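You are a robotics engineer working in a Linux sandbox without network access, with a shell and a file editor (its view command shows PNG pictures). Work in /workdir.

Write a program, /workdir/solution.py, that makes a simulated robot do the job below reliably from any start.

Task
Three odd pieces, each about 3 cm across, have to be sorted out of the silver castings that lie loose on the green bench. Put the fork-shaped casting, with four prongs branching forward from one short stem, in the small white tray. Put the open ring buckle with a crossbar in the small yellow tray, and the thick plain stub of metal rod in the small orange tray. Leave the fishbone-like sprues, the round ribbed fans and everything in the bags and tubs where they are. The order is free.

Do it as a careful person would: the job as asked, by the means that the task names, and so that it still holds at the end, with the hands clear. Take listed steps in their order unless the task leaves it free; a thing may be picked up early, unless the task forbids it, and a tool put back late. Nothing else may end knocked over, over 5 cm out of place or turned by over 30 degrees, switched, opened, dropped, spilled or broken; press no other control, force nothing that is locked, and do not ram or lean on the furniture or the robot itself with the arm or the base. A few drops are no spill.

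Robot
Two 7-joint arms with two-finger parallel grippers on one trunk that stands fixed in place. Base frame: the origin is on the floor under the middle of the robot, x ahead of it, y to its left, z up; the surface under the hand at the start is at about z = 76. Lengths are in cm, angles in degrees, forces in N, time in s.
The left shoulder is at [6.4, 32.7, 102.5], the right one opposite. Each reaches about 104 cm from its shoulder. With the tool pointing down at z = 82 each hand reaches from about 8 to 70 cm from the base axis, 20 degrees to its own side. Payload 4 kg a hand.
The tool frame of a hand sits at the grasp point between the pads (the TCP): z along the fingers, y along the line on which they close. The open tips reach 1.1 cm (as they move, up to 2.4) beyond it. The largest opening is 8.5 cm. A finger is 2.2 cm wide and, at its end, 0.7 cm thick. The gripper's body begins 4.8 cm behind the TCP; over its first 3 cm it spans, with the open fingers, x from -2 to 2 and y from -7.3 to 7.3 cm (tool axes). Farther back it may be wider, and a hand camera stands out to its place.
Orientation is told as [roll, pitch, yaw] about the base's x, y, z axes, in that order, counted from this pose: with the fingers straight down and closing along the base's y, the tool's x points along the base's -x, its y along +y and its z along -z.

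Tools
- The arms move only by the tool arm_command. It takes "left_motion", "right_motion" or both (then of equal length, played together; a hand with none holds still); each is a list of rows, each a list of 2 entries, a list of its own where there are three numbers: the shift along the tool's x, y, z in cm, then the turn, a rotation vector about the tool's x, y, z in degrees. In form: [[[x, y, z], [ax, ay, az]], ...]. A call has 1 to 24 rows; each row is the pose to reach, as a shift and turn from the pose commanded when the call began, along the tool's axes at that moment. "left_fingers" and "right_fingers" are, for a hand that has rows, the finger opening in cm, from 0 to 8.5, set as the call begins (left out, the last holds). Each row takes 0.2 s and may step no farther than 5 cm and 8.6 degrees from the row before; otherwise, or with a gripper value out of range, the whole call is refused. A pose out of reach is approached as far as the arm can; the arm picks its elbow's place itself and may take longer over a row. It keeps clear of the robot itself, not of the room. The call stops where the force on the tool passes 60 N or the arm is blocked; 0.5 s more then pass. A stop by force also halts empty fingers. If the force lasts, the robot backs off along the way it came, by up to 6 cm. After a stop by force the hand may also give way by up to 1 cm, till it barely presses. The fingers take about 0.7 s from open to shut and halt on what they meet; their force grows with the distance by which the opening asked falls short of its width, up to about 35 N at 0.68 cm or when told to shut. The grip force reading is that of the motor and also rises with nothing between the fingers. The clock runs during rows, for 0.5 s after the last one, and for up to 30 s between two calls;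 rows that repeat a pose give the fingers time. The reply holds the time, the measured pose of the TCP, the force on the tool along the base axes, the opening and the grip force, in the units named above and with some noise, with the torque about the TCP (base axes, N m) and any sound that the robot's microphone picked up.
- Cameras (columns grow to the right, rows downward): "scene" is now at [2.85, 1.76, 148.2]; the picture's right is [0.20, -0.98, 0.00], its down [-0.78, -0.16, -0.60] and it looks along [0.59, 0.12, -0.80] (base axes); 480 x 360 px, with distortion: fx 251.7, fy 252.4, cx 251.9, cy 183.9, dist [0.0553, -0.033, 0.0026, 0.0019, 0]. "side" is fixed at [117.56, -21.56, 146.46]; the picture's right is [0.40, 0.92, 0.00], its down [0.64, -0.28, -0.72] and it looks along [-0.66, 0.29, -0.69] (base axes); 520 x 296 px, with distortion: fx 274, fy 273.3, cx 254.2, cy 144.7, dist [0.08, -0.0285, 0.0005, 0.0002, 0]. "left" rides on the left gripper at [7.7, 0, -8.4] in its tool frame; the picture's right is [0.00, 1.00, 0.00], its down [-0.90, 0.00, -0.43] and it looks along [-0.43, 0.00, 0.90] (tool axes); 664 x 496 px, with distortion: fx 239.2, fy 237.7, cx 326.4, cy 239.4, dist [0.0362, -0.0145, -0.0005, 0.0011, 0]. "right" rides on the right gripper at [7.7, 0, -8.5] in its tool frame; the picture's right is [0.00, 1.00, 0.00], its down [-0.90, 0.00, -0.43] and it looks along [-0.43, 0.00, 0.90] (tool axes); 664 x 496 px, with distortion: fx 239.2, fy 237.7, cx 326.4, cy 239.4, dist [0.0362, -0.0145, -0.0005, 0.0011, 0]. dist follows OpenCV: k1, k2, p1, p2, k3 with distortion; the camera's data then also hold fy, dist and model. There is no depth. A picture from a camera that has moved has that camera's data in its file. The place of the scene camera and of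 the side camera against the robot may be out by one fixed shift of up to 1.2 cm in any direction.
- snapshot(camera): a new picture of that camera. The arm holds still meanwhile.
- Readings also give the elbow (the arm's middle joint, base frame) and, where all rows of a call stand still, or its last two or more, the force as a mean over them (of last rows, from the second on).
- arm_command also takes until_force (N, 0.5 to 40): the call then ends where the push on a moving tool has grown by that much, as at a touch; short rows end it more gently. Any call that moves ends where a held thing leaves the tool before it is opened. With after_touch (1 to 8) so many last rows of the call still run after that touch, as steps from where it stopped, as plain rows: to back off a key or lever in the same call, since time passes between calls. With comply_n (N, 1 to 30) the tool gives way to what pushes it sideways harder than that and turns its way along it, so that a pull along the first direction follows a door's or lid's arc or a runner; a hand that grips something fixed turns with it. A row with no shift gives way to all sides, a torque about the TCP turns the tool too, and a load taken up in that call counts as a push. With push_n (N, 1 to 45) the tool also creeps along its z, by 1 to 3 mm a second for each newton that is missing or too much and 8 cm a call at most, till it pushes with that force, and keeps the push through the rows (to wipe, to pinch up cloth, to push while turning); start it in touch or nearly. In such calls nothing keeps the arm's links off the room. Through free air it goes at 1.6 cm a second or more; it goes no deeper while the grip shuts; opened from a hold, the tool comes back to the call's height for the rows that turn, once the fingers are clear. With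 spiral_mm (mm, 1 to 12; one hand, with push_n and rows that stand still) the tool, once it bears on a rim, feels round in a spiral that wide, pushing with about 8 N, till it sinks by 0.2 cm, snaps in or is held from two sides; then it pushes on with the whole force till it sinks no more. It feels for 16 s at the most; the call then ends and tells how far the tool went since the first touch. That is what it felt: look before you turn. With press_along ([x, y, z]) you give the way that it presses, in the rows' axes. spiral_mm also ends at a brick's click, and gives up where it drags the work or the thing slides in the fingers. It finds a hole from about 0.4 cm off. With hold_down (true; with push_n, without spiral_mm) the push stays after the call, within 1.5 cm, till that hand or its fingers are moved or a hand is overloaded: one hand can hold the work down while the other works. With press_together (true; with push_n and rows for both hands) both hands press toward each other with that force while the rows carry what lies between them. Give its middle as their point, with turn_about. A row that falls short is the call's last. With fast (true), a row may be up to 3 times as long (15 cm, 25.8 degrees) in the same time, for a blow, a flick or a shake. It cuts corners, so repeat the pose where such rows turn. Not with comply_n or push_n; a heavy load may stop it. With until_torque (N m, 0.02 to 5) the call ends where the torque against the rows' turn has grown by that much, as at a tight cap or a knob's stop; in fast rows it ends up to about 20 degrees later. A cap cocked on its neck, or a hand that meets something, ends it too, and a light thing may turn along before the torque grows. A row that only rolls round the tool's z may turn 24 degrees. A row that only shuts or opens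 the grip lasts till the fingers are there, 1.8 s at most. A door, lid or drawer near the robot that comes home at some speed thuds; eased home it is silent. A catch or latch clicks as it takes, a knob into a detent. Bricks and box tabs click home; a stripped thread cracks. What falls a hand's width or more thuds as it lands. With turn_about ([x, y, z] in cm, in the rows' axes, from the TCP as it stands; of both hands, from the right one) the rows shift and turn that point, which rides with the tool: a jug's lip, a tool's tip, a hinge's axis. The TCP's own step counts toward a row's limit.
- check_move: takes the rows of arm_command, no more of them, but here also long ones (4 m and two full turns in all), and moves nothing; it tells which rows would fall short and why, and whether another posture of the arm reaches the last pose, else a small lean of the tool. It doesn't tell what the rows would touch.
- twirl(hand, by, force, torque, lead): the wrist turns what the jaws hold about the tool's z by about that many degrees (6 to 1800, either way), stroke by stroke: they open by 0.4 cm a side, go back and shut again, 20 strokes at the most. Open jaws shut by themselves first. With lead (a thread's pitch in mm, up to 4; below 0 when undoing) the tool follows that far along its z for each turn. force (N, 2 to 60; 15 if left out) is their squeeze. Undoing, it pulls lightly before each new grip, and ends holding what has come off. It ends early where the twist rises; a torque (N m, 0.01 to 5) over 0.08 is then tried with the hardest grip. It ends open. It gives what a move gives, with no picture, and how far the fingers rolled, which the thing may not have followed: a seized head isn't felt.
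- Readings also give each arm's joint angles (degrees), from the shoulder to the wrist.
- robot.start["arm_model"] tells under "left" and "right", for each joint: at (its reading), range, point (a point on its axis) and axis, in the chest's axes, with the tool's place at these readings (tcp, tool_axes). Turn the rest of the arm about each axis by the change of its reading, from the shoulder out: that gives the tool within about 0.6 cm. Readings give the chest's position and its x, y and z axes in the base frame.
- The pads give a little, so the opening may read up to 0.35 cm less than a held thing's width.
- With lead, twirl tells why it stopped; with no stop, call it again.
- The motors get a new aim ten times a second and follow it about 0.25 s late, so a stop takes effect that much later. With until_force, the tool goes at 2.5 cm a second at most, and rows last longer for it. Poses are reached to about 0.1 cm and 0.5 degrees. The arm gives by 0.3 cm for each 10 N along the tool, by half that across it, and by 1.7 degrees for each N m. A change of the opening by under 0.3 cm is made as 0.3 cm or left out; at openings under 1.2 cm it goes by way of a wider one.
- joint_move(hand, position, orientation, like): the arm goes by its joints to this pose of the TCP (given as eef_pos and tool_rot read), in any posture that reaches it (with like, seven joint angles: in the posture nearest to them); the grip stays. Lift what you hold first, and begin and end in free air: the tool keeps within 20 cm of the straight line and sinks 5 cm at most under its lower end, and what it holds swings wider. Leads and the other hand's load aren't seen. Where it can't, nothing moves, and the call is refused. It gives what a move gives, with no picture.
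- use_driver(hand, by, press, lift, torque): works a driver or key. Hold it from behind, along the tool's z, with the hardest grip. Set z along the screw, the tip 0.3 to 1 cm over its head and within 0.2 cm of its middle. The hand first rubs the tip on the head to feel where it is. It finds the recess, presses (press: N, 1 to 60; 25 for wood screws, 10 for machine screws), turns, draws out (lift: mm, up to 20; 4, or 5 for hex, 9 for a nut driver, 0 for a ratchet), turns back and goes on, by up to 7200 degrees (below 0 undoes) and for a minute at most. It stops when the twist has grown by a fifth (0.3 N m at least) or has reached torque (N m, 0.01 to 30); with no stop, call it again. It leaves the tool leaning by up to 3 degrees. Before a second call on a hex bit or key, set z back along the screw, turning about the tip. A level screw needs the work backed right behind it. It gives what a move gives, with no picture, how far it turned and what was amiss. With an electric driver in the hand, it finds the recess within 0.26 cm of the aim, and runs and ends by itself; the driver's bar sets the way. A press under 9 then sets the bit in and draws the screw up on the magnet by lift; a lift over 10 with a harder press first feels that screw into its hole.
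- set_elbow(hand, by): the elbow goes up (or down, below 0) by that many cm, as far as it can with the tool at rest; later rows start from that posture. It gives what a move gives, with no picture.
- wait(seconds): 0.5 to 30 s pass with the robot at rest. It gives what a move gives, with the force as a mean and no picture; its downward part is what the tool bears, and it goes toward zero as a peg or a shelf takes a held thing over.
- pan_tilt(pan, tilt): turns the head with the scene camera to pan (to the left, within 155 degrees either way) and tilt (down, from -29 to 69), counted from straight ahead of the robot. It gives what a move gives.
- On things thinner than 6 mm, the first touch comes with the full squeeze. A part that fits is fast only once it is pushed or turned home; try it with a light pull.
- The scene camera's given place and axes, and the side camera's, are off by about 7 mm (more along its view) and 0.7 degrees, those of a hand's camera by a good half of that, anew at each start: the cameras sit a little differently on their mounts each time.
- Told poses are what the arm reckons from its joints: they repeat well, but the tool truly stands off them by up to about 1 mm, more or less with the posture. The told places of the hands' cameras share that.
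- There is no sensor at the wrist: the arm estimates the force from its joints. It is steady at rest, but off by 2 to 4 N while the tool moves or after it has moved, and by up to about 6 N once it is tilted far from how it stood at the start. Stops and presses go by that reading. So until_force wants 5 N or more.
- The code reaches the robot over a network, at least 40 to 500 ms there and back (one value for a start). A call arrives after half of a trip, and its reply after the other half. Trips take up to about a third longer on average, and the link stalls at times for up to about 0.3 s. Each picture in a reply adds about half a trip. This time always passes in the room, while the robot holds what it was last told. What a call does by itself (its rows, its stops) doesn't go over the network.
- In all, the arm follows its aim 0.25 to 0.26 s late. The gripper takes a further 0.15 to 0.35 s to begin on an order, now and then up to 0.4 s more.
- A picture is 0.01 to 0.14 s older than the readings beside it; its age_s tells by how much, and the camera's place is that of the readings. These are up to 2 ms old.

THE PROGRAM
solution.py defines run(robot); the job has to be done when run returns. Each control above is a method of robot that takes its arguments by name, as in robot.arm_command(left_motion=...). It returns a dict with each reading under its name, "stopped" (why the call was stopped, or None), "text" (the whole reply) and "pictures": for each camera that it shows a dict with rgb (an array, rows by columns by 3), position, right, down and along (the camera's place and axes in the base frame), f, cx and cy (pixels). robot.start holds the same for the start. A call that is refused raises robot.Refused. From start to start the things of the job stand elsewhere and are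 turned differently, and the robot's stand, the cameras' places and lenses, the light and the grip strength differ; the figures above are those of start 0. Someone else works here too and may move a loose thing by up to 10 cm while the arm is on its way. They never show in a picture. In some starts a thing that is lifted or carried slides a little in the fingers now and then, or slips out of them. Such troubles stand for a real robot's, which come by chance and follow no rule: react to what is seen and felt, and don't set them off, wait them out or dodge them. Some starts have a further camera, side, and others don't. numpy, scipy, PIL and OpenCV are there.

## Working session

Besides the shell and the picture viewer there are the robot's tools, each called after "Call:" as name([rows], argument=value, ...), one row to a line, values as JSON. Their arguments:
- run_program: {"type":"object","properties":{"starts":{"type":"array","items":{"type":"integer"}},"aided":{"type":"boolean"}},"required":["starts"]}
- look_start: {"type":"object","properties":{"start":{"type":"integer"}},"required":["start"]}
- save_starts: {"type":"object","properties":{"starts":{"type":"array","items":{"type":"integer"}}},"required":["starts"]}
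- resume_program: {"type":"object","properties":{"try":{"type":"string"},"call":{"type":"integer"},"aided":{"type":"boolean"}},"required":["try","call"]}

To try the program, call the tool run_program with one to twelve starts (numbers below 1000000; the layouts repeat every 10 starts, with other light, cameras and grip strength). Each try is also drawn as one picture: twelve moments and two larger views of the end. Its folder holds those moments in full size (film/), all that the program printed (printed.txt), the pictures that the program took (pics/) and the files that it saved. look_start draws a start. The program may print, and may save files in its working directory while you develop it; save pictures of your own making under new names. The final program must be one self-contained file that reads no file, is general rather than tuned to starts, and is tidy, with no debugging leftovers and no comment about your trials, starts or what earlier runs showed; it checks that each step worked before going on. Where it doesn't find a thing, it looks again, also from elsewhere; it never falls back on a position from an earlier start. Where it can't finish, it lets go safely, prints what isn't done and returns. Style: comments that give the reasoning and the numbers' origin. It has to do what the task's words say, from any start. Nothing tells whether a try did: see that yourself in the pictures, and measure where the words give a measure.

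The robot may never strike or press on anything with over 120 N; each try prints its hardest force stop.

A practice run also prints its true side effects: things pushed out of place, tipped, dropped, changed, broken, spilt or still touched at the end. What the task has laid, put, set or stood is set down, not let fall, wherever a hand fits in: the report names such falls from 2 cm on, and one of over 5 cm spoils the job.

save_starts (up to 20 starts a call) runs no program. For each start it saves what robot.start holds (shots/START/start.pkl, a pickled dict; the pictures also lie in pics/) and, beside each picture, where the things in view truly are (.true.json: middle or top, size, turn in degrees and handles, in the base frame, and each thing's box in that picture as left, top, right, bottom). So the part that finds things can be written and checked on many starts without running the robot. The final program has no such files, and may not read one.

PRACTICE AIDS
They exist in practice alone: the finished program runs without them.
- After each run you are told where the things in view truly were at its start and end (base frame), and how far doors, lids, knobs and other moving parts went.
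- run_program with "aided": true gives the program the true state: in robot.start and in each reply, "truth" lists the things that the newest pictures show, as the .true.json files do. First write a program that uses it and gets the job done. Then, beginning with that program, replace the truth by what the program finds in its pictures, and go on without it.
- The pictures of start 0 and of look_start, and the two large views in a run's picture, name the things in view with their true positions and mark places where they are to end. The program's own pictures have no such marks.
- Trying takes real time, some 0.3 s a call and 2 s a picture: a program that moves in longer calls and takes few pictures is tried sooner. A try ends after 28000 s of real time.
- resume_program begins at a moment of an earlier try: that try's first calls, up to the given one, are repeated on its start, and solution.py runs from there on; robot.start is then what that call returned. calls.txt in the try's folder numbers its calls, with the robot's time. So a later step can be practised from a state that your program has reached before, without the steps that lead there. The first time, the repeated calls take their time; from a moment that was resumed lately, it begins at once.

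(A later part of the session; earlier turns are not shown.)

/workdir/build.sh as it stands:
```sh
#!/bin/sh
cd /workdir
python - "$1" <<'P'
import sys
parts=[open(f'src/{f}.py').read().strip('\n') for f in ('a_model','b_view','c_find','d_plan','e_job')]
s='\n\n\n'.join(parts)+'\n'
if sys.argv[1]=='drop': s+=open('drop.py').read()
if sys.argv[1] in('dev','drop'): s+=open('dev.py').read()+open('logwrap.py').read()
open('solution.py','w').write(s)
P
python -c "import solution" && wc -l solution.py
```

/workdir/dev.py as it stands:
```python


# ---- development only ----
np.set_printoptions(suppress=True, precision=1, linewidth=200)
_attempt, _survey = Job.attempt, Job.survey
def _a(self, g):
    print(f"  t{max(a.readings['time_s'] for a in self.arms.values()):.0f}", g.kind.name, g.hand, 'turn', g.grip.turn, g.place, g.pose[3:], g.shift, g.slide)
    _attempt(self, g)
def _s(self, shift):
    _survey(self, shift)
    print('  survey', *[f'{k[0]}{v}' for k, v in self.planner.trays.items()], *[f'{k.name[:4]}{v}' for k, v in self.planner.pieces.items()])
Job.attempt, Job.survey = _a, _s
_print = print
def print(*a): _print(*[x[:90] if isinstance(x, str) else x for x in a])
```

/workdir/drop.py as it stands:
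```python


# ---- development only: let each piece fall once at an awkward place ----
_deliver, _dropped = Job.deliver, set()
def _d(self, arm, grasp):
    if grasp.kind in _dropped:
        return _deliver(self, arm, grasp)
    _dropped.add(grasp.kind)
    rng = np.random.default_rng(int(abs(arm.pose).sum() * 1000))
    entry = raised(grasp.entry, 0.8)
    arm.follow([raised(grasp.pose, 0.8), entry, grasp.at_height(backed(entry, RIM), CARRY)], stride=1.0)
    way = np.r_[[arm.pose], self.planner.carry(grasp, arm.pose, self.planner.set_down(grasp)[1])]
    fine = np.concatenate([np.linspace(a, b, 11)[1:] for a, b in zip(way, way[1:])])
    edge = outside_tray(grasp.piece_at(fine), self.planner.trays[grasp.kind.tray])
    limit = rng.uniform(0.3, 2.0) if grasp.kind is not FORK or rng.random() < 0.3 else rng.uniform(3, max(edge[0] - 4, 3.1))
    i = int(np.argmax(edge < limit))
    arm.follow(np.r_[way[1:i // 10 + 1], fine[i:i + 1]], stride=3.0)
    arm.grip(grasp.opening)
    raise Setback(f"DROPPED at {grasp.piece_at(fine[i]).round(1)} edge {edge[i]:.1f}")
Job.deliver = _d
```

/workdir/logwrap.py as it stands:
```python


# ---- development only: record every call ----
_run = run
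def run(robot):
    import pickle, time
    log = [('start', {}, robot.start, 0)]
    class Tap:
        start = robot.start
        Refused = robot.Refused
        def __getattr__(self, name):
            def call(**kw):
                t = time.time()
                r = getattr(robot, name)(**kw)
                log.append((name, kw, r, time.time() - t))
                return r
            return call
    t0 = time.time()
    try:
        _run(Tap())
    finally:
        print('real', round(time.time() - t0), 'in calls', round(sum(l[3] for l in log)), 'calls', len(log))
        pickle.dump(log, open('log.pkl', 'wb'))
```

```bash
cd /workdir && ./build.sh && wc -l solution.py && cat solution.py | sed -n 1,420p
```

```text
1150 solution.py
1150 solution.py
"""Sort three odd castings into three trays.

The hand cameras survey the bench and are calibrated from their own pictures.
The pieces are found by their shapes, the trays by colour and outline, and the
free space by where bare bench shows through.  Each piece is then pinched at the
fingertips, carried low over bare bench, set down in its tray and looked at again.

Units: cm, degrees, N.  A hand's pose is (x, y, z, heading, pitch): heading is the
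azimuth of its camera's side, pitch the lean of the fingers toward the heading.
"""
import contextlib
import functools
import itertools
from dataclasses import dataclass, replace

import cv2
import numpy as np
from scipy import ndimage, optimize, sparse
from scipy.sparse import csgraph
from scipy.spatial import distance
from scipy.spatial.transform import Rotation

# ---------------------------------------------------------------- the robot

BENCH = 76.0                                # height of the bench top, as told
HANDS = ("left", "right")
AREA_MIDDLE, AREA_HALF = (65.0, 0.0), (40.0, 45.0)   # the part of the bench that the hands reach
SHOULDER = {"left": np.array([6.0, 33.0, 102.5]), "right": np.array([6.0, -33.0, 102.5])}
WRIST = 31.0                                # wrist centre behind the TCP (arm model)
REACH = 71.5                                # shoulder to wrist, 2 cm short of a straight arm
TOOL_AT_ZERO = np.diag([-1.0, 1.0, -1.0])   # tool axes at roll = pitch = yaw = 0
PAD = 1.1                                   # half the width of a finger
OPEN = 8.5


def tool_axes(pose):
    """Tool axes (as columns) of one pose or of an array of poses."""
    pose = np.asarray(pose, float)
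    angles = pose[..., 3:5].reshape(-1, 2) * [1, -1]
    axes = Rotation.from_euler("ZY", angles, degrees=True).as_matrix() * [1, -1, -1]
    return axes.reshape(pose.shape[:-1] + (3, 3))


def tool_frame(readings, hand):
    """The measured place and axes of a hand."""
    turn = Rotation.from_euler("xyz", readings[hand + "_tool_rot"], degrees=True)
    return np.array(readings[hand + "_eef_pos"], float), turn.as_matrix() @ TOOL_AT_ZERO


def in_base(pose, points):
    """Points given in the tool frame, in the base frame, for one pose or many."""
    pose = np.asarray(pose, float)
    return points @ np.swapaxes(tool_axes(pose), -1, -2) + pose[..., None, :3]


def turned(xy, degrees):
    c, s = np.cos(np.radians(degrees)), np.sin(np.radians(degrees))
    return np.asarray(xy, float) @ np.array([[c, s], [-s, c]])


def wrapped(degrees, period=360):
    return (degrees + period / 2) % period - period / 2


def fingertip(opening):
    """How far the tips reach beyond the TCP.  They swing on 5.75 cm links, which
    gives the told 1.1 cm when open and 2.4 cm when shut."""
    return np.sqrt(5.75 ** 2 - (opening / 2 - 0.57) ** 2) - 3.3


def gripper_boxes(opening):
    """The hand as boxes (low corner, high corner) in the tool frame; the pads come first."""
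    tip, half = fingertip(opening), opening / 2
    left = [((-PAD, half, tip - 3.8), (PAD, half + 0.75, tip)),
            ((-PAD, half + 0.7, tip - 5.5), (PAD, half + 1.4, tip - 1.6)),
            ((-1.4, half, -5.5), (1.4, half + 3.2, tip - 3.9)),
            ((-2.0, 0.0, -7.8), (2.0, 7.3, -4.8))]
    boxes = []
    for low, high in left:
        boxes += [(low, high), ((low[0], -high[1], low[2]), (high[0], -low[1], high[2]))]
    boxes += [((-4.2, -4.2, -18.0), (4.2, 4.2, -7.8)),       # body
              ((4.0, -2.5, -12.0), (10.3, 2.5, -7.3))]       # camera
    return np.array(boxes)


def box_points(low, high, spacing):
    """Points on the faces of a box."""
    counts = [int(np.ceil((b - a) / spacing)) + 1 for a, b in zip(low, high)]
    points = np.array(list(itertools.product(*map(np.linspace, low, high, counts))))
    return points[(np.isclose(points, low) | np.isclose(points, high)).any(axis=1)]


# ---------------------------------------------------------------- pictures

class View:
    """A picture of a hand camera with its geometry."""

    def __init__(self, hand, picture, readings):
        self.hand = hand
        self.rgb = np.ascontiguousarray(picture["rgb"], np.uint8)
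        self.lens = np.array([[picture["f"], 0, picture["cx"]],
                              [0, picture.get("fy", picture["f"]), picture["cy"]], [0, 0, 1]])
        self.dist = np.array(picture.get("dist", [0] * 5), float)
        u, _, v = np.linalg.svd(np.array([picture[k] for k in ("right", "down", "along")], float).T)
        self.told = np.array(picture["position"], float), u @ v
        self.tool = tool_frame(readings, hand)
        self.opening = readings[hand + "_grip_width"]
        self.mount(np.zeros(6))
        self.clear = self.uncovered()
        self.tone = self.bare = None

    def adopt(self, error, bench_colour):
        """Apply the camera's calibration.  Colours are kept as logarithms relative to the
        bench's, which takes out the colour cast and the exposure."""
        self.mount(error)
        self.clear = self.uncovered()
        tone = np.log(cv2.GaussianBlur(self.rgb.astype(np.float32), (0, 0), 0.7) + 4) - bench_colour
        red, green, blue = tone.transpose(2, 0, 1)
        # Film over the bench is redder than the bench by 0.3, silver by 0.6.
        greenish = self.clear & (red - green < 0.2) & (np.abs(blue - green) < 0.22)
        self.tone = tone - (np.median(green[greenish]) if greenish.sum() > 5000 else 0)
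        self.bare = greenish & (self.tone[..., 1] < 0.33)

    def mount(self, error):
        """Let the camera's mount be off by a shift and a turn in the camera's own axes."""
        position, axes = self.told
        self.position = position + axes @ error[:3]
        self.axes = axes @ Rotation.from_rotvec(error[3:], degrees=True).as_matrix()

    def from_tool(self, points):
        return points @ self.tool[1].T + self.tool[0]

    def uncovered(self):
        """The pixels that the hand itself leaves clear."""
        covered = np.zeros(self.rgb.shape[:2], np.uint8)
        for low, high in gripper_boxes(self.opening)[:-2]:
            outline = self.project(self.from_tool(box_points(low - 0.1, high + 0.1, 2.0)))
            cv2.fillConvexPoly(covered, cv2.convexHull(outline.astype(np.int32)), 1)
        return covered == 0

    def project(self, points):
        local = (points - self.position) @ self.axes
        depth = np.maximum(local[..., 2], 1e-3)
        x, y = local[..., 0] / depth, local[..., 1] / depth
        r2 = np.minimum(x * x + y * y, 4)       # past the picture's corner the polynomial folds back
        k1, k2, p1, p2, k3 = self.dist
        gain = 1 + r2 * (k1 + r2 * (k2 + r2 * k3))
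        u = x * gain + 2 * p1 * x * y + p2 * (r2 + 2 * x * x)
        v = y * gain + 2 * p2 * x * y + p1 * (r2 + 2 * y * y)
        return np.clip(np.stack([u, v], -1) * np.diag(self.lens)[:2] + self.lens[:2, 2], -9999, 9999)

    def sample(self, image, points):
        """The image's values where an array of points appears; zero outside the picture."""
        uv = self.project(points).astype(np.float32)
        rows = uv.reshape(uv.shape[0], -1, 2)
        values = cv2.remap(image.astype(np.float32), rows[..., 0], rows[..., 1], cv2.INTER_LINEAR)
        return values.reshape(uv.shape[:-1] + image.shape[2:])

    def sees(self, points):
        """Which of the points appear in the picture, and not behind the hand."""
        return self.sample(self.clear, points) > 0.99


def plane(centre, half, step, z):
    """A level grid of points round a centre; axis 0 runs along x, axis 1 along y."""
    nx, ny = np.round(np.broadcast_to(half, 2) / step).astype(int)
    x, y = np.meshgrid(np.arange(-nx, nx + 1) * step, np.arange(-ny, ny + 1) * step, indexing="ij")
    return np.stack([x + centre[0], y + centre[1], np.full(x.shape, float(z))], -1)


def disc(width, step):
    """A round structuring element for a grid of that step."""
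    return cv2.getStructuringElement(cv2.MORPH_ELLIPSE, (round(width / step / 2) * 2 + 1,) * 2)


def matched_lines(views):
    """For each pair of views, the sight lines (in camera axes) to the features that both show."""
    grid = plane(AREA_MIDDLE, AREA_HALF, 0.1, BENCH + 0.5)
    sift, features = cv2.SIFT_create(1500), {}
    for view in views:
        # Seen from above, a feature looks the same in every picture.
        top = view.sample(cv2.cvtColor(view.rgb, cv2.COLOR_RGB2GRAY), grid).astype(np.uint8)
        mask = cv2.erode(view.sees(grid).astype(np.uint8), np.ones((13, 13)))
        keys, looks = sift.detectAndCompute(top, mask)
        if len(keys) > 5:
            # OpenCV's keypoints lie a quarter of a pixel too far right and down.
            places = grid[0, 0] + 0.1 * np.array([[k.pt[1] - 0.25, k.pt[0] - 0.25, 0] for k in keys])
            lines = (places - view.position) @ view.axes
            features[view] = places, looks, lines / np.linalg.norm(lines, axis=1, keepdims=True)
    pairs = []
    for one, two in itertools.combinations(features, 2):
        (places1, looks1, lines1), (places2, looks2, lines2) = features[one], features[two]
        near = (distance.cdist(places1, places2) < 3.5).astype(np.uint8)
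        matches = [(m[0].queryIdx, m[0].trainIdx) for m in cv2.BFMatcher().knnMatch(looks1, looks2, 2, near)
                   if len(m) == 2 and m[0].distance < min(250, 0.7 * m[1].distance)]
        if len(matches) > 5:
            i, j = np.array(matches).T
            pairs.append((one, two, lines1[i], lines2[j]))
    return pairs


def fingertip_misses(views):
    """By how many pixels the two fingertips miss their modelled places in one hand's pictures.
    Summed over the pictures, the fingers' edges stand out from the changing background."""
    edges = 0
    for view in views:
        smooth = cv2.GaussianBlur(np.sqrt(view.rgb.astype(np.float32)), (0, 0), 0.8)
        edges += np.minimum([np.linalg.norm(cv2.Sobel(smooth, -1, *d), axis=2) for d in ((1, 0), (0, 1))], 8)
    view, misses = views[0], []
    tip, half = fingertip(view.opening), view.opening / 2
    front = PAD - 0.26                          # the tip's corners look rounded
    outline = np.array([[(front, half + 0.1, tip), (front, half + 0.65, tip)],
                        [(front - 0.2, half, tip), (0.2 - front, half, tip)]])
    shifts = plane((0, 0), 12, 0.25, 0)[..., :2]
    for side in (-1, 1):
        score = 0
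        for start, end in view.project(view.from_tool(outline * [1, side, 1])):
            normal = np.abs(end - start)[::-1] / np.linalg.norm(end - start)
            across = np.tensordot(normal, edges, 1).astype(np.float32)
            for pixel in np.linspace(start, end, 12):
                score += cv2.remap(across, (shifts + pixel).astype(np.float32), None, cv2.INTER_CUBIC)
        misses.append(shifts.reshape(-1, 2)[score.argmax()])
    return np.array(misses)


def calibrate(views):
    """Each hand camera sits some millimetres off its told place, too much for a 2 mm wire.
    Find the mount errors with which sight lines to the same feature meet, and correct
    the views by them."""
    pairs = matched_lines(views)

    def mount_all(errors):
        for view in views:
            view.mount(errors.reshape(2, 6)[HANDS.index(view.hand)])

    def misses(errors):
        mount_all(errors)
        out = [errors / 0.4]                    # the told size of the errors, cm and degrees
        for one, two, a, b in pairs:
            a, b, base = a @ one.axes.T, b @ two.axes.T, two.position - one.position
            across_a, across_b, normal = np.cross(base, a), np.cross(base, b), np.cross(a, b)
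            angle = (across_a * b).sum(1) / np.sqrt((across_a ** 2 + across_b ** 2).sum(1))
            height = one.position[2] + a[:, 2] * (across_b * normal).sum(1) / (normal ** 2).sum(1)
            # The arm's 1 mm makes 0.003 rad.  Angles say little about depth, but most
            # features belong to loose castings and so lie some 5 mm over the bench.
            out += [angle / 0.003, (height - BENCH - 0.5) / 0.8]
        return np.concatenate(out)

    errors = optimize.least_squares(misses, np.zeros(12), loss="soft_l1", ftol=1e-4).x.reshape(2, 6)
    mount_all(errors)
    # What counts in the end is where a piece lies against the fingers, so shift each
    # camera by the last millimetre or two till its own fingertips appear in place.
    for hand, error in zip(HANDS, errors):
        own = [view for view in views if view.hand == hand and view.opening > OPEN - 0.1]
        depth = (own[0].from_tool(np.array([PAD, 0, fingertip(OPEN)])) - own[0].position) @ own[0].axes[:, 2]
        error[:2] -= fingertip_misses(own).mean(axis=0) * depth / own[0].lens[0, 0]
    mount_all(errors)
    return dict(zip(HANDS, errors))


def bench_colour(views):
    """The bench's colour in one camera: it is the greenest third of the work area,
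    but for a little that is bluer still."""
    grid = plane(AREA_MIDDLE, AREA_HALF, 1.0, BENCH)
    colours = np.log(np.concatenate([view.sample(view.rgb, grid)[view.sees(grid)] for view in views]) + 4)
    greenness = colours @ [-2, 1, 1]
    low, high = np.percentile(greenness, [70, 90])
    return np.median(colours[(greenness >= low) & (greenness <= high)], axis=0)


# ---------------------------------------------------------------- the trays

# Measured on the trays: half their size at the rim, the heights of rim and floor, and how
# far the walls slope in.
TRAY_HALF, RIM, TRAY_FLOOR, WALL = np.array([6.5, 4.5]), 3.2, 0.2, 0.8


def outside_box(points, place, half):
    """Level distance outside a rectangle at a place (x, y, yaw); negative inside."""
    excess = np.abs(turned(points[..., :2] - place[:2], -place[2])) - half
    return np.maximum(excess[..., 0], excess[..., 1])


def outside_tray(points, tray):
    return outside_box(points, tray, TRAY_HALF)


def tray_likeness(view, colour):
    """How much each pixel looks like a white tray, or else like a yellow or orange one.
    Red may be saturated in the picture, so the tint is taken from green and blue."""
    red, green, blue = view.tone.transpose(2, 0, 1)
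    if colour == "white":       # without the bags' blue tint; its red is 1.1, or 0.4 in the hand's shadow
        return np.clip((red - 0.1) / 0.7, 0, 1) * np.clip(3 - np.abs(blue - green) / 0.05, 0, 1)
    return (green - blue > 0.25) & (red > 0.3)


def find_tray(views, colour, centre, half, taken=()):
    """The tray (x, y, yaw) whose outline best fits its colour at the height of the rim, or None."""
    step, border = 0.25, 8                      # a tray reaches 8 cm from its middle
    grid = plane(centre, np.add(half, border), step, BENCH + RIM)
    seen = np.array([view.sees(grid) for view in views])
    likeness = np.array([view.sample(tray_likeness(view, colour), grid) for view in views])
    votes = ((likeness - 0.5) * seen).sum(axis=0) / np.maximum(seen.sum(axis=0), 1)
    for other in taken:
        votes[outside_tray(grid, other) < 0.3] = -0.5

    def weights(points, tray):
        edge = outside_tray(points, tray)
        inside, lip, band = edge < 0, (edge < 0) & (edge > -0.8), (edge > 0) & (edge < 1.0)
        return (inside / inside.sum() + lip / lip.sum()) / 2 - band / band.sum()

    around, yaws = plane((0, 0), 10, step, 0), np.arange(0, 180, 3)
    inner = (slice(round(border / step), -round(border / step)),) * 2
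    scores = [cv2.filter2D(votes.astype(np.float32), -1, weights(around, np.array([0, 0, yaw])),
                           borderType=cv2.BORDER_CONSTANT)[inner] for yaw in yaws]
    k, i, j = np.unravel_index(np.argmax(scores), np.shape(scores))
    tray = np.r_[grid[inner][i, j, :2], yaws[k]]
    # Trays reach 0.7 of what their visible part could; bags, gloves and tubs stay under 0.45.
    # The fingers may hide over half of a tray, but a mere corner is not enough.
    possible = (np.abs(weights(grid, tray)) * seen.any(axis=0)).sum() / 2
    return tray if scores[k][i, j] > 0.55 * max(possible, 0.5) else None


def find_trays(views):
    """The trays that the views show, by colour.  Of the two warm ones the redder is orange."""
    def redness(tray):
        grid = plane(tray, 3, 0.5, BENCH + RIM)
        tones = np.concatenate([view.sample(view.tone, grid)[view.sees(grid)] for view in views])
        return np.median(tones[:, 0] - tones[:, 1])

    trays = {}
    white = find_tray(views, "white", AREA_MIDDLE, AREA_HALF)
    if white is not None:
        trays["white"] = white
    first = find_tray(views, "warm", AREA_MIDDLE, AREA_HALF)
    second = None if first is None else find_tray(views, "warm", AREA_MIDDLE, AREA_HALF, [first])
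    if second is not None:
        trays["yellow"], trays["orange"] = sorted([first, second], key=redness)
    return trays


# ---------------------------------------------------------------- the pieces

@dataclass(frozen=True)
class Grip:
    """A way to pinch a piece, in the piece's own axes (x is its long axis)."""
    turn: float         # direction in which the fingers close
    width: float        # that the fingers read when they hold it
    span: float         # that the open fingers have to clear
    along: float        # where on the long axis the pads meet it
    cost: float         # how unwilling we are to use it with upright fingers
    per_pitch: float    # and the more so for each degree of pitch


@dataclass(frozen=True)
class Kind:
    """One of the wanted pieces."""
    name: str
    tray: str
    size: tuple         # length and width
    top: float          # height of what is seen of it
    sieve: float        # bright things wider than this, such as trays, are no part of it
    least: float        # correlation with its drawing that clutter seldom reaches
    squeeze: float      # by how much less than its width the fingers are asked to close
    strokes: tuple      # its drawing from above: lines as (points, width)
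    grips: tuple
    blur: float = 0.06  # of the drawing: about half a pixel of a survey picture

    @property
    def half(self):
        return np.array(self.size) / 2


def mirrored(*strokes):
    return strokes + tuple((tuple((x, -y) for x, y in points), width) for points, width in strokes)


# The sizes are measured in close pictures and between the fingers.  The stub may lie on its
# 9 mm or its 6.5 mm side and is drawn between the two; gripped askew, the pads turn it square.
STUB = Kind("rod stub", "orange", (3.0, 0.9), 0.65, 1.5, 0.92, 0.7,
            tuple((((-1.4, y), (1.4, y)), 0.12) for y in np.linspace(-0.28, 0.28, 9)),
            (Grip(90, 0.9, 0.9, 0, 0, 0.03), Grip(0, 3.0, 3.0, 0, 1.0, 0.06),
             Grip(65, 0.9, 2.0, 0, 1.0, 0.05), Grip(115, 0.9, 2.0, 0, 1.0, 0.05)))
RING = Kind("ring buckle", "yellow", (2.4, 2.1), 0.2, 0.8, 0.58, 0.3,
            ((tuple((1.09 * np.cos(a), 0.95 * np.sin(a)) for a in np.linspace(0, 2 * np.pi, 25)), 0.22),
             (((-1.1, 0), (0, 0.13), (1.1, 0)), 0.14)),
            (Grip(0, 2.35, 2.4, 0, 0, 0.1), Grip(90, 1.72, 2.0, 0, 1.0, 0.1)))
FORK = Kind("fork", "white", (2.6, 1.9), 0.2, 0.8, 0.63, 0.3,
            ((((1.25, 0), (0.3, 0)), 0.22),) + mirrored(
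                (((0.35, 0), (0.2, 0.35), (-0.1, 0.58), (-0.63, 0.76)), 0.12), (((-0.63, 0.76),) * 2, 0.34),
                (((0.3, 0), (-0.2, 0.19), (-1.05, 0.27)), 0.12), (((-1.05, 0.27),) * 2, 0.34)),
            (Grip(0, 2.5, 2.6, 0.05, 0, 0.1), Grip(90, 1.8, 1.9, -0.6, 1.0, 0.3)))
KINDS = (STUB, RING, FORK)
# Silver hardly shows on white; there the fork is a dark smudge, its shadow between the prongs.
FORK_ON_WHITE = replace(FORK, sieve=2.4, blur=0.2, least=0.72)
MARGIN = 1.8                # half the side of a pattern: the piece with some bare ground
COARSE, FINE = 0.15, 0.04   # steps of the top views: about a pixel from afar and from close by


@functools.lru_cache(None)
def pattern(kind, yaw, step):
    """A piece as it shows in a top view with pixels of that step, and the mask of what lies
    close to its metal.  Only that is compared, so that neighbours do not count."""
    half, fine = round(MARGIN / step), 5
    image = np.zeros(((2 * half + 1) * fine,) * 2, np.uint8)
    for points, width in kind.strokes:
        pixels = (turned(points, yaw)[:, ::-1] / step + half + 0.5) * fine - 0.5
        sixteenths = np.round(pixels * 16).astype(np.int32)
        cv2.polylines(image, [sixteenths], False, 255, round(width / step * fine), shift=4)
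    small = cv2.resize(image.astype(np.float32) / 255, (2 * half + 1,) * 2, interpolation=cv2.INTER_AREA)
    drawn = cv2.GaussianBlur(small, (0, 0), kind.blur / step)
    return drawn, cv2.dilate((drawn > 0.24).astype(np.float32), disc(kind.sieve, step))


def correlation(top, drawn, mask):
    """Normalised correlation under a mask.  A spread under 3 grey levels is only grain."""
    shape, count = (drawn - drawn[mask > 0].mean()) * mask, mask.sum()
    fit, total, squares = (cv2.matchTemplate(image, weights, cv2.TM_CCORR)
                           for image, weights in ((top, shape), (top, mask), (top * top, mask)))
    return fit / np.linalg.norm(shape) / np.sqrt(np.maximum(squares - total ** 2 / count, 3 ** 2 * count))
```

```bash
cd /workdir && sed -n 420,800p solution.py
```

```text
    return fit / np.linalg.norm(shape) / np.sqrt(np.maximum(squares - total ** 2 / count, 3 ** 2 * count))


def peaks(view, image, kind, centre, half, step, yaws, count):
    """The places (score, x, y, yaw) where the image, seen from above, is most like the piece."""
    grid = plane(centre, np.add(half, MARGIN), step, BENCH + kind.top)
    top, clear = view.sample(image, grid), view.sees(grid)
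    if clear.sum() * step ** 2 < 4:
        return []
    top[~clear] = np.percentile(top[clear], 30)
    top = cv2.GaussianBlur(top, (0, 0), kind.blur / step)
    top = cv2.morphologyEx(top, cv2.MORPH_TOPHAT, disc(kind.sieve, step))
    scores = np.array([correlation(top, *pattern(kind, yaw % 360, step)) for yaw in yaws])
    border = round(MARGIN / step)
    places, best, found = grid[border:-border, border:-border, :2], scores.max(axis=0), []
    best[~clear[border:-border, border:-border]] = 0
    for _ in range(count):
        i, j = np.unravel_index(best.argmax(), best.shape)
        found.append((best[i, j], *places[i, j], yaws[scores[:, i, j].argmax()]))
        best[np.abs(places - places[i, j]).max(axis=-1) < 2] = 0
    return found


def matches(view, image, kind, centre, half):
    """Search coarsely, then finely.  Gives the score, the place (x, y, yaw), how many times as
    bright as the ground beside it the metal is, and the share of that ground that is bare bench."""
    found = []
    for score, x, y, yaw in peaks(view, image, kind, centre, half, COARSE, range(0, 360, 15), 5):
        if score > kind.least - 0.15:           # what the coarse steps may cost
            found += peaks(view, image, kind, (x, y), 0.24, FINE, range(yaw - 12, yaw + 13, 2), 1)
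    for score, x, y, yaw in found:
        grid = plane((x, y), MARGIN, FINE, BENCH + kind.top)
        top, clear = view.sample(image, grid), view.sees(grid)
        drawn, mask = pattern(kind, yaw % 360, FINE)
        metal, ground = drawn > 0.65 * drawn.max(), clear & (mask > 0) & (drawn < 0.05)
        if score > kind.least and clear[metal].mean() > 0.6 and ground.any():
            contrast = top[metal & clear].mean() / (np.median(top[ground]) + 1e-3)
            yield score, np.array([x, y, yaw]), contrast, view.sample(view.bare, grid)[ground].mean()


def sightings(view, kind, centre, half, trays):
    """Where the view shows the piece, as rows of (score, x, y, yaw)."""
    # The weakest channel is high on silver and low on green, yellow and orange.
    silver = view.rgb.min(axis=2)
    for score, place, contrast, bare in matches(view, silver, kind, centre, half):
        # A streak has too little contrast; what lies in a bag or a tub has no bench beside it.
        in_tray = any(outside_tray(place, tray) < -WALL for tray in trays.values())
        if contrast > 1.3 and (bare > 0.25 or in_tray):
            yield score, *place
    if kind is FORK and "white" in trays:
        tray = trays["white"]
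        for score, place, contrast, _ in matches(view, -1.0 * silver, FORK_ON_WHITE, tray, TRAY_HALF[0]):
            sought = (np.abs(place[:2] - centre[:2]) < half).all()
            if sought and contrast < 0.93 and outside_tray(place, tray) < -WALL - 0.4:
                yield score, *place


def locate(views, kind, centre, half, trays):
    """The piece's place (x, y, yaw), or None.  Of several views two at least have to agree,
    which a likeness at another height than the bench's does not survive."""
    rows = np.reshape([row for view in views for row in sightings(view, kind, centre, half, trays)], (-1, 4))
    scores, places, yaws = rows[:, 0], rows[:, 1:3], rows[:, 3]
    agree = (distance.cdist(places, places) < 0.7) & (np.abs(wrapped(yaws[:, None] - yaws, 180)) < 20)
    support = agree @ (scores - kind.least) * (agree.sum(axis=1) >= min(2, len(views)))
    if not support.any():
        return None
    group = agree[support.argmax()]
    return np.r_[np.median(places[group], axis=0), yaws[group][scores[group].argmax()]]


# ---------------------------------------------------------------- free space

class Room:
    """The space over the bench, without the trays and the pieces, which may move.

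    There is no depth, but a point is surely free where a camera sees bare bench behind it.
    What is left over holds every obstacle, and the more besides the higher up it is."""

    STEP, HEIGHT = 0.5, 15.0        # the tallest bag stands about 14 cm high

    def __init__(self, views, trays, pieces):
        grid = plane(AREA_MIDDLE, AREA_HALF, self.STEP, BENCH)
        heights = np.arange(self.STEP / 2, self.HEIGHT, self.STEP)
        self.corner = grid[0, 0] + [0, 0, heights[0]]
        free = np.any([self.seen_through(view, grid, heights, trays, pieces) for view in views], axis=0)
        share = free[..., 0].mean(axis=1)
        edge = np.flatnonzero(share[:share.argmax()] < 0.1).max(initial=0) + 2
        for tray in trays.values():
            free |= (outside_tray(grid, tray) < 0.5)[..., None] & (heights < RIM + 1)
        # Between the bench's edge and the robot there is free air, but no footing.
        free[:edge] = False
        self.footing = ndimage.distance_transform_edt(free[..., 0]) * self.STEP
        free[:edge] = True
        # Nothing floats, and a bag's side overhangs by about 45 degrees at the most.
        for k in range(1, len(heights)):
            free[..., k] |= ndimage.minimum_filter(free[..., k - 1], 3)
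        inside, outside = ndimage.distance_transform_edt(~free), ndimage.distance_transform_edt(free)
        self.distance = np.where(free, outside - 0.5, 0.5 - inside) * self.STEP

    @staticmethod
    def seen_through(view, grid, heights, trays, pieces):
        """The cells that one view shows to be free."""
        ground = plane(AREA_MIDDLE, (60, 70), 0.25, BENCH)
        foot, above = view.position[:2], view.position[2] - BENCH

        def at_height(z):
            return foot + (ground[..., :2] - foot) * (above - z) / above

        bare = (view.sample(view.bare, ground) > 0.5).astype(np.uint8)
        for kind, place in pieces.items():
            bare[outside_box(at_height(kind.top / 2), place, kind.half) < 0.4] = 1
        # The gaps between heaped castings are no room for a finger, but they show that
        # nothing tall stands there.
        low = cv2.morphologyEx(bare, cv2.MORPH_OPEN, disc(1.5, 0.25))
        high = cv2.morphologyEx(bare, cv2.MORPH_CLOSE, disc(4.0, 0.25))
        for tray in trays.values():
            high[outside_tray(at_height(RIM), tray) < 0.5] = 1
        high &= view.sees(ground)
        layers = []
        for z in heights:
            hits = foot + (grid[..., :2] - foot) * above / (above - z)
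            rows, columns = np.moveaxis((hits - ground[0, 0, :2]) / 0.25, -1, 0).astype(np.float32)
            layers.append(cv2.remap(low if z < RIM else high, columns, rows, cv2.INTER_NEAREST))
        return np.stack(layers, -1) > 0

    def lookup(self, table, points):
        cells = np.moveaxis((points - self.corner) / self.STEP, -1, 0)[:table.ndim]
        return ndimage.map_coordinates(table, cells, order=1, mode="nearest")

    def clearance(self, points):
        """Distance from each point to the nearest obstacle; negative inside."""
        return self.lookup(self.distance, points) + np.maximum(points[..., 2] - BENCH - self.HEIGHT, 0)

    def bare_round(self, points):
        """How far the bench beneath each point is bare."""
        return self.lookup(self.footing, points)


# ---------------------------------------------------------------- planning

PLAY = 0.8          # the open fingers clear a piece by half of this on each side
PRESS = 0.25        # a 2 mm wire is caught only if the fingertips bear on the bench
STAND_OFF = 4.7     # takes the fingertips from the bench to 1 cm over the trays' rims
CARRY = RIM + 0.7   # height of a carried piece: a slip is then only a short fall
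TRAVEL = 97.0       # TCP height at which the hand clears the tall bag by 5 cm
SWING = 135         # the heading that the wrist allows, either way from the arm's direction
STEEPEST = 46       # beyond this pitch the hand's body comes down to the trays' rims


@functools.lru_cache(None)
def hand_points(opening, finest=0.6):
    """Points all over the hand, closest together on the pads."""
    boxes, spacings = gripper_boxes(opening), np.maximum([0.6] * 2 + [1.1] * 4 + [2.0] * 4, finest)
    return np.concatenate([box_points(*box, spacing) for box, spacing in zip(boxes, spacings)])


def bearing(hand, poses):
    """The direction from the shoulder to the hand."""
    offset = poses[..., :2] - SHOULDER[hand][:2]
    return np.degrees(np.arctan2(offset[..., 1], offset[..., 0]))


def overreach(hand, poses):
    """By how much the wrist would be too far from the shoulder."""
    wrist = poses[..., :3] - WRIST * tool_axes(poses)[..., 2]
    return np.linalg.norm(wrist - SHOULDER[hand], axis=-1) - REACH


def feasible(hand, poses):
    return (overreach(hand, poses) <= 0) & (np.abs(poses[..., 3] - bearing(hand, poses)) <= SWING)


def raised(pose, by):
    return pose + np.array([0, 0, by, 0, 0])


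def backed(poses, by):
    """Poses drawn back along the fingers, till they have risen by so much."""
    fingers = tool_axes(poses)[..., 2]
    return poses + (by * fingers / fingers[..., 2:]) @ np.eye(3, 5)


def overhead(hand, pose):
    """The pose backed to the travel height at least, and drawn in as far as the arm's length asks."""
    pose = backed(pose, max(TRAVEL - pose[2], 0))
    while overreach(hand, pose) > 0:
        pose[:2] -= turned((0.5, 0), bearing(hand, pose))
    return pose


def lowest(poses, points):
    """The height over the bench of the lowest of some points that ride with the tool."""
    return in_base(poses, points)[..., 2].min(axis=-1) - BENCH


def tip_edge(opening):
    return np.array([[-PAD, 0, fingertip(opening)], [PAD, 0, fingertip(opening)]])


def cheapest_way(costs, first, last):
    """The cells from first to last in a lattice over x, y, heading and pitch."""
    moves = np.array([(1, 0, 0, 0), (0, 1, 0, 0), (1, 1, 0, 0), (1, -1, 0, 0), (0, 0, 1, 0), (0, 0, 0, 1)])
    fenced = np.pad(costs, 1, constant_values=1e6)
    flat, jumps = fenced.ravel(), moves @ fenced.strides // fenced.itemsize
    lengths = np.linalg.norm(moves * (1, 1, 2, 2), axis=1)      # a step of turn takes the longer
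    edges = [length * (flat[:-jump] + flat[jump:]) for length, jump in zip(lengths, jumps)]
    start, end = (np.ravel_multi_index(cell + 1, fenced.shape) for cell in (first, last))
    _, onward = csgraph.dijkstra(sparse.diags(edges, jumps), False, end, return_predecessors=True)
    nodes = [start]
    while nodes[-1] != end:
        nodes.append(onward[nodes[-1]])
    return tuple(index - 1 for index in np.unravel_index(nodes, fenced.shape))


@dataclass
class Grasp:
    """One hand's way to take a piece from a place."""
    hand: str
    kind: Kind
    grip: Grip
    shift: float            # of the piece from the pads' middle toward one of their edges
    place: np.ndarray
    pose: np.ndarray
    slide: float = 0.0      # the fingers come down so far ahead of the pose, and slide in level

    @property
    def opening(self):
        return self.grip.span + PLAY

    @property
    def entry(self):
        return self.pose + np.r_[turned((self.slide, 0), self.pose[3]), 0, 0, 0]

    @property
    def corners(self):
        """The corners of the held piece, in the tool frame."""
        x, y = self.kind.half
        corners = np.array(list(itertools.product((-x, x), (-y, y), (0, self.kind.top))))
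        corners[:, :2] = turned(corners[:, :2], self.place[2]) + self.place[:2]
        corners[:, 2] += BENCH + lowest(self.pose, tip_edge(self.grip.width))
        return (corners - self.pose[:3]) @ tool_axes(self.pose)

    def repeats(self, other):
        """Both are meant for the same piece at the same place."""
        return self.kind is other.kind and np.linalg.norm(self.place[:2] - other.place[:2]) < 1.5

    def piece_at(self, poses):
        return in_base(poses, self.corners).mean(axis=-2)

    def at_height(self, poses, height):
        """The poses, moved up or down till the piece or a fingertip is at that height."""
        poses = np.array(poses)
        poses[..., 2] += height - lowest(poses, np.r_[self.corners, tip_edge(self.grip.width)])
        return poses

    def holding_at(self, places, headings, pitches, height):
        """The poses that hold the piece at that height, for each place, heading and pitch."""
        turns = [[(0.0, 0, 0, heading, pitch) for pitch in pitches] for heading in headings]
        turns = self.at_height(turns, height)
        turns[..., :2] -= self.piece_at(turns)[..., :2]
        return turns + (places @ np.eye(2, 5))[..., None, None, :]


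class Planner:
    """Chooses grasps, set-down poses and the ways between them from what is known of the bench.
    All wishes are weighed as costs; 1 is about as bad as 10 degrees of pitch on a thin piece."""

    def __init__(self, views, trays, pieces):
        self.trays, self.pieces = trays, pieces
        self.room = Room(views, trays, pieces)

    def tray_at(self, place):
        """The colour of the tray that a place lies in, or None."""
        return next((colour for colour, tray in self.trays.items() if outside_tray(place, tray) < 0), None)

    def gap(self, kind, points, inside):
        """How far each set of points is from the other pieces and the trays' walls.  Inside
        names the tray that the hand works in, if any."""
        height, gaps = points[..., 2] - BENCH, []
        for colour, tray in self.trays.items():
            edge = outside_tray(points, tray)
            gaps.append(np.maximum(-edge - WALL if colour == inside else edge, height - RIM))
        for other, place in self.pieces.items():
            if other is not kind:
                gaps.append(np.maximum(outside_box(points, place, other.half), height - other.top - 0.3))
        return np.min(gaps, axis=(0, -1))

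    def crowding(self, kind, poses, opening, inside):
        """For each pose, the cost of the hand's nearness to other things than the piece.
        The Room is an upper bound, and high up a loose one, so there it counts for less."""
        points = in_base(poses, hand_points(round(opening, 1)))
        hull = self.room.clearance(points)
        low = np.where(points[..., 2] < BENCH + RIM, hull, np.inf).min(axis=-1)
        return (np.interp(self.gap(kind, points, inside), (-3, 0.8), (22, 0))
                + np.interp(low, (-3, 0.7), (20, 0))
                + np.interp(hull.min(axis=-1), (-4, -0.3, 1.5), (17, 1.4, 0)))

    def grasp(self, hand, kind, grip, heading, pitch, shift):
        """The grasp with that grip and pitch whose heading lies nearest to the one given."""
        place = self.pieces[kind]
        pose = np.r_[0, 0, 0, heading + wrapped(place[2] + grip.turn + 90 - heading, 180), pitch]
        # Pitched pads reach down to the piece only near their lower corner, the nearer the
        # thinner the piece is.
        from_corner = min(PAD, 0.15 + 0.25 * kind.top / np.tan(np.radians(max(abs(pitch), 1))))
        contact = tool_axes(pose) @ [np.sign(pitch) * (from_corner - PAD) + shift, 0, fingertip(grip.width)]
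        pose[:2] = place[:2] + turned((grip.along, 0), place[2]) - contact[:2]
        floor = TRAY_FLOOR if self.tray_at(place) else 0
        pose[2] = floor - PRESS - lowest(pose, tip_edge(grip.span + PLAY))
        return Grasp(hand, kind, grip, shift, place, pose)

    def with_entry(self, grasp):
        """Beside a tray the fingers would land on its rim.  They then come down clear of it and
        slide in, which at the worst nudges the tray.  Gives the added cost and the grasp."""
        slides = np.arange(-5, 5.1, 0.5)
        options = [replace(grasp, slide=slide) for slide in slides]
        entries = np.array([option.entry for option in options])
        points = in_base(entries, np.r_[hand_points(round(grasp.opening, 1)), grasp.corners])
        gaps = self.gap(grasp.kind, points, self.tray_at(grasp.place))
        bare = self.room.bare_round(in_base(entries, tip_edge(0))).min(axis=-1)
        costs = (np.interp(gaps, (-0.4, 0.1, 0.5), (40, 1, 0)) + np.interp(bare, (0, 1.5), (2, 0))
                 + 0.3 * (slides != 0) + 0.5 * np.abs(slides))
        return costs.min(), options[costs.argmin()]

    def grasps(self, hand, kind):
        """For each grip and each of its two headings, the best (cost, grasp)."""
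        inside = self.tray_at(self.pieces[kind])
        variants = [(pitch, 0) for pitch in range(-24, 41, 2)]
        variants += [(0, shift) for shift in (-0.7, -0.35, 0.35, 0.7)]
        for grip, side in itertools.product(kind.grips, (-90, 90)):
            heading = bearing(hand, self.pieces[kind]) + side
            options = [self.grasp(hand, kind, grip, heading, *variant) for variant in variants]
            options = [option for option in options if feasible(hand, option.pose)]
            if options:
                poses = np.array([option.pose for option in options])
                descent = np.array([backed(poses, by) for by in (0, STAND_OFF, 10)])
                costs = self.crowding(kind, descent, grip.span + PLAY, inside).max(axis=0)
                costs += [grip.cost + grip.per_pitch * abs(o.pose[4]) + 2 * o.shift ** 2 for o in options]
                further, grasp = self.with_entry(options[costs.argmin()])
                yield costs.min() + further, grasp

    def set_down(self, grasp):
        """The best (cost, pose) to set the held piece on its tray's floor; the cost is infinite
        where the hand cannot reach the tray."""
        kind, tray = grasp.kind, self.trays[grasp.kind.tray]
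        spots = np.array(list(itertools.product((-3, -1.5, 0, 1.5, 3), (-1, 0, 1))))
        poses = grasp.holding_at(tray[:2] + turned(spots, tray[2]), grasp.pose[3] + np.arange(-180, 181, 12),
                                 np.arange(-12, STEEPEST, 2), TRAY_FLOOR)
        # The piece lies flat as long as the pitch stays as it was, and safest in the middle.
        costs = np.abs(poses - grasp.pose)[..., 3:] @ [0.004, 0.05]
        costs += 0.25 * np.linalg.norm(spots, axis=1)[:, None, None]
        costs[~feasible(grasp.hand, poses)] = np.inf
        # For each spot and heading, only the cheapest pitch is held against the surroundings.
        poses = np.take_along_axis(poses, costs.argmin(axis=2)[..., None, None], 2).reshape(-1, 5)
        costs = costs.min(axis=2).ravel()
        within = np.isfinite(costs)
        if within.any():
            costs[within] += self.crowding(kind, poses[within], grasp.grip.width + PLAY, kind.tray)
        return costs.min(), poses[costs.argmin()]

    def landing(self, kind, places):
        """The cost of carrying a piece over each place, by the room that it would have if it
        fell there.  With a finger beside it, it takes up 3.5 cm."""
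        room = self.room.bare_round(places @ np.eye(2, 3))
        for colour, tray in self.trays.items():
            edge = outside_tray(places, tray)
            room = np.where(edge < 0, -2 * edge if colour == kind.tray else 0, np.minimum(room, edge))
        for other, place in self.pieces.items():
            if other is not kind:
                room = np.minimum(room, outside_box(places, place, other.half) + 1)
        return np.interp(room, (1.5, 3.5, 6), (1.0, 0.13, 0.04))

    def carry(self, grasp, start, goal):
        """The poses of a level way, just over the trays' rims.  It keeps the piece over open
        bench, where it can be taken up again if it slips, and turns and leans the hand to pass
        what stands beside that."""
        ends = np.array([np.r_[grasp.piece_at(pose)[:2], pose[3:]] for pose in (start, goal)])
        step, margin = np.array([1, 1, 15, 10]), np.array([6, 6, 90, 20])
        corner = ends.min(axis=0) - margin
        xs, ys, headings, pitches = map(np.arange, corner, ends.max(axis=0) + margin + step / 2, step)
        places = np.stack(np.meshgrid(xs, ys, indexing="ij"), -1)
        poses = grasp.holding_at(places, headings, pitches, CARRY)
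```

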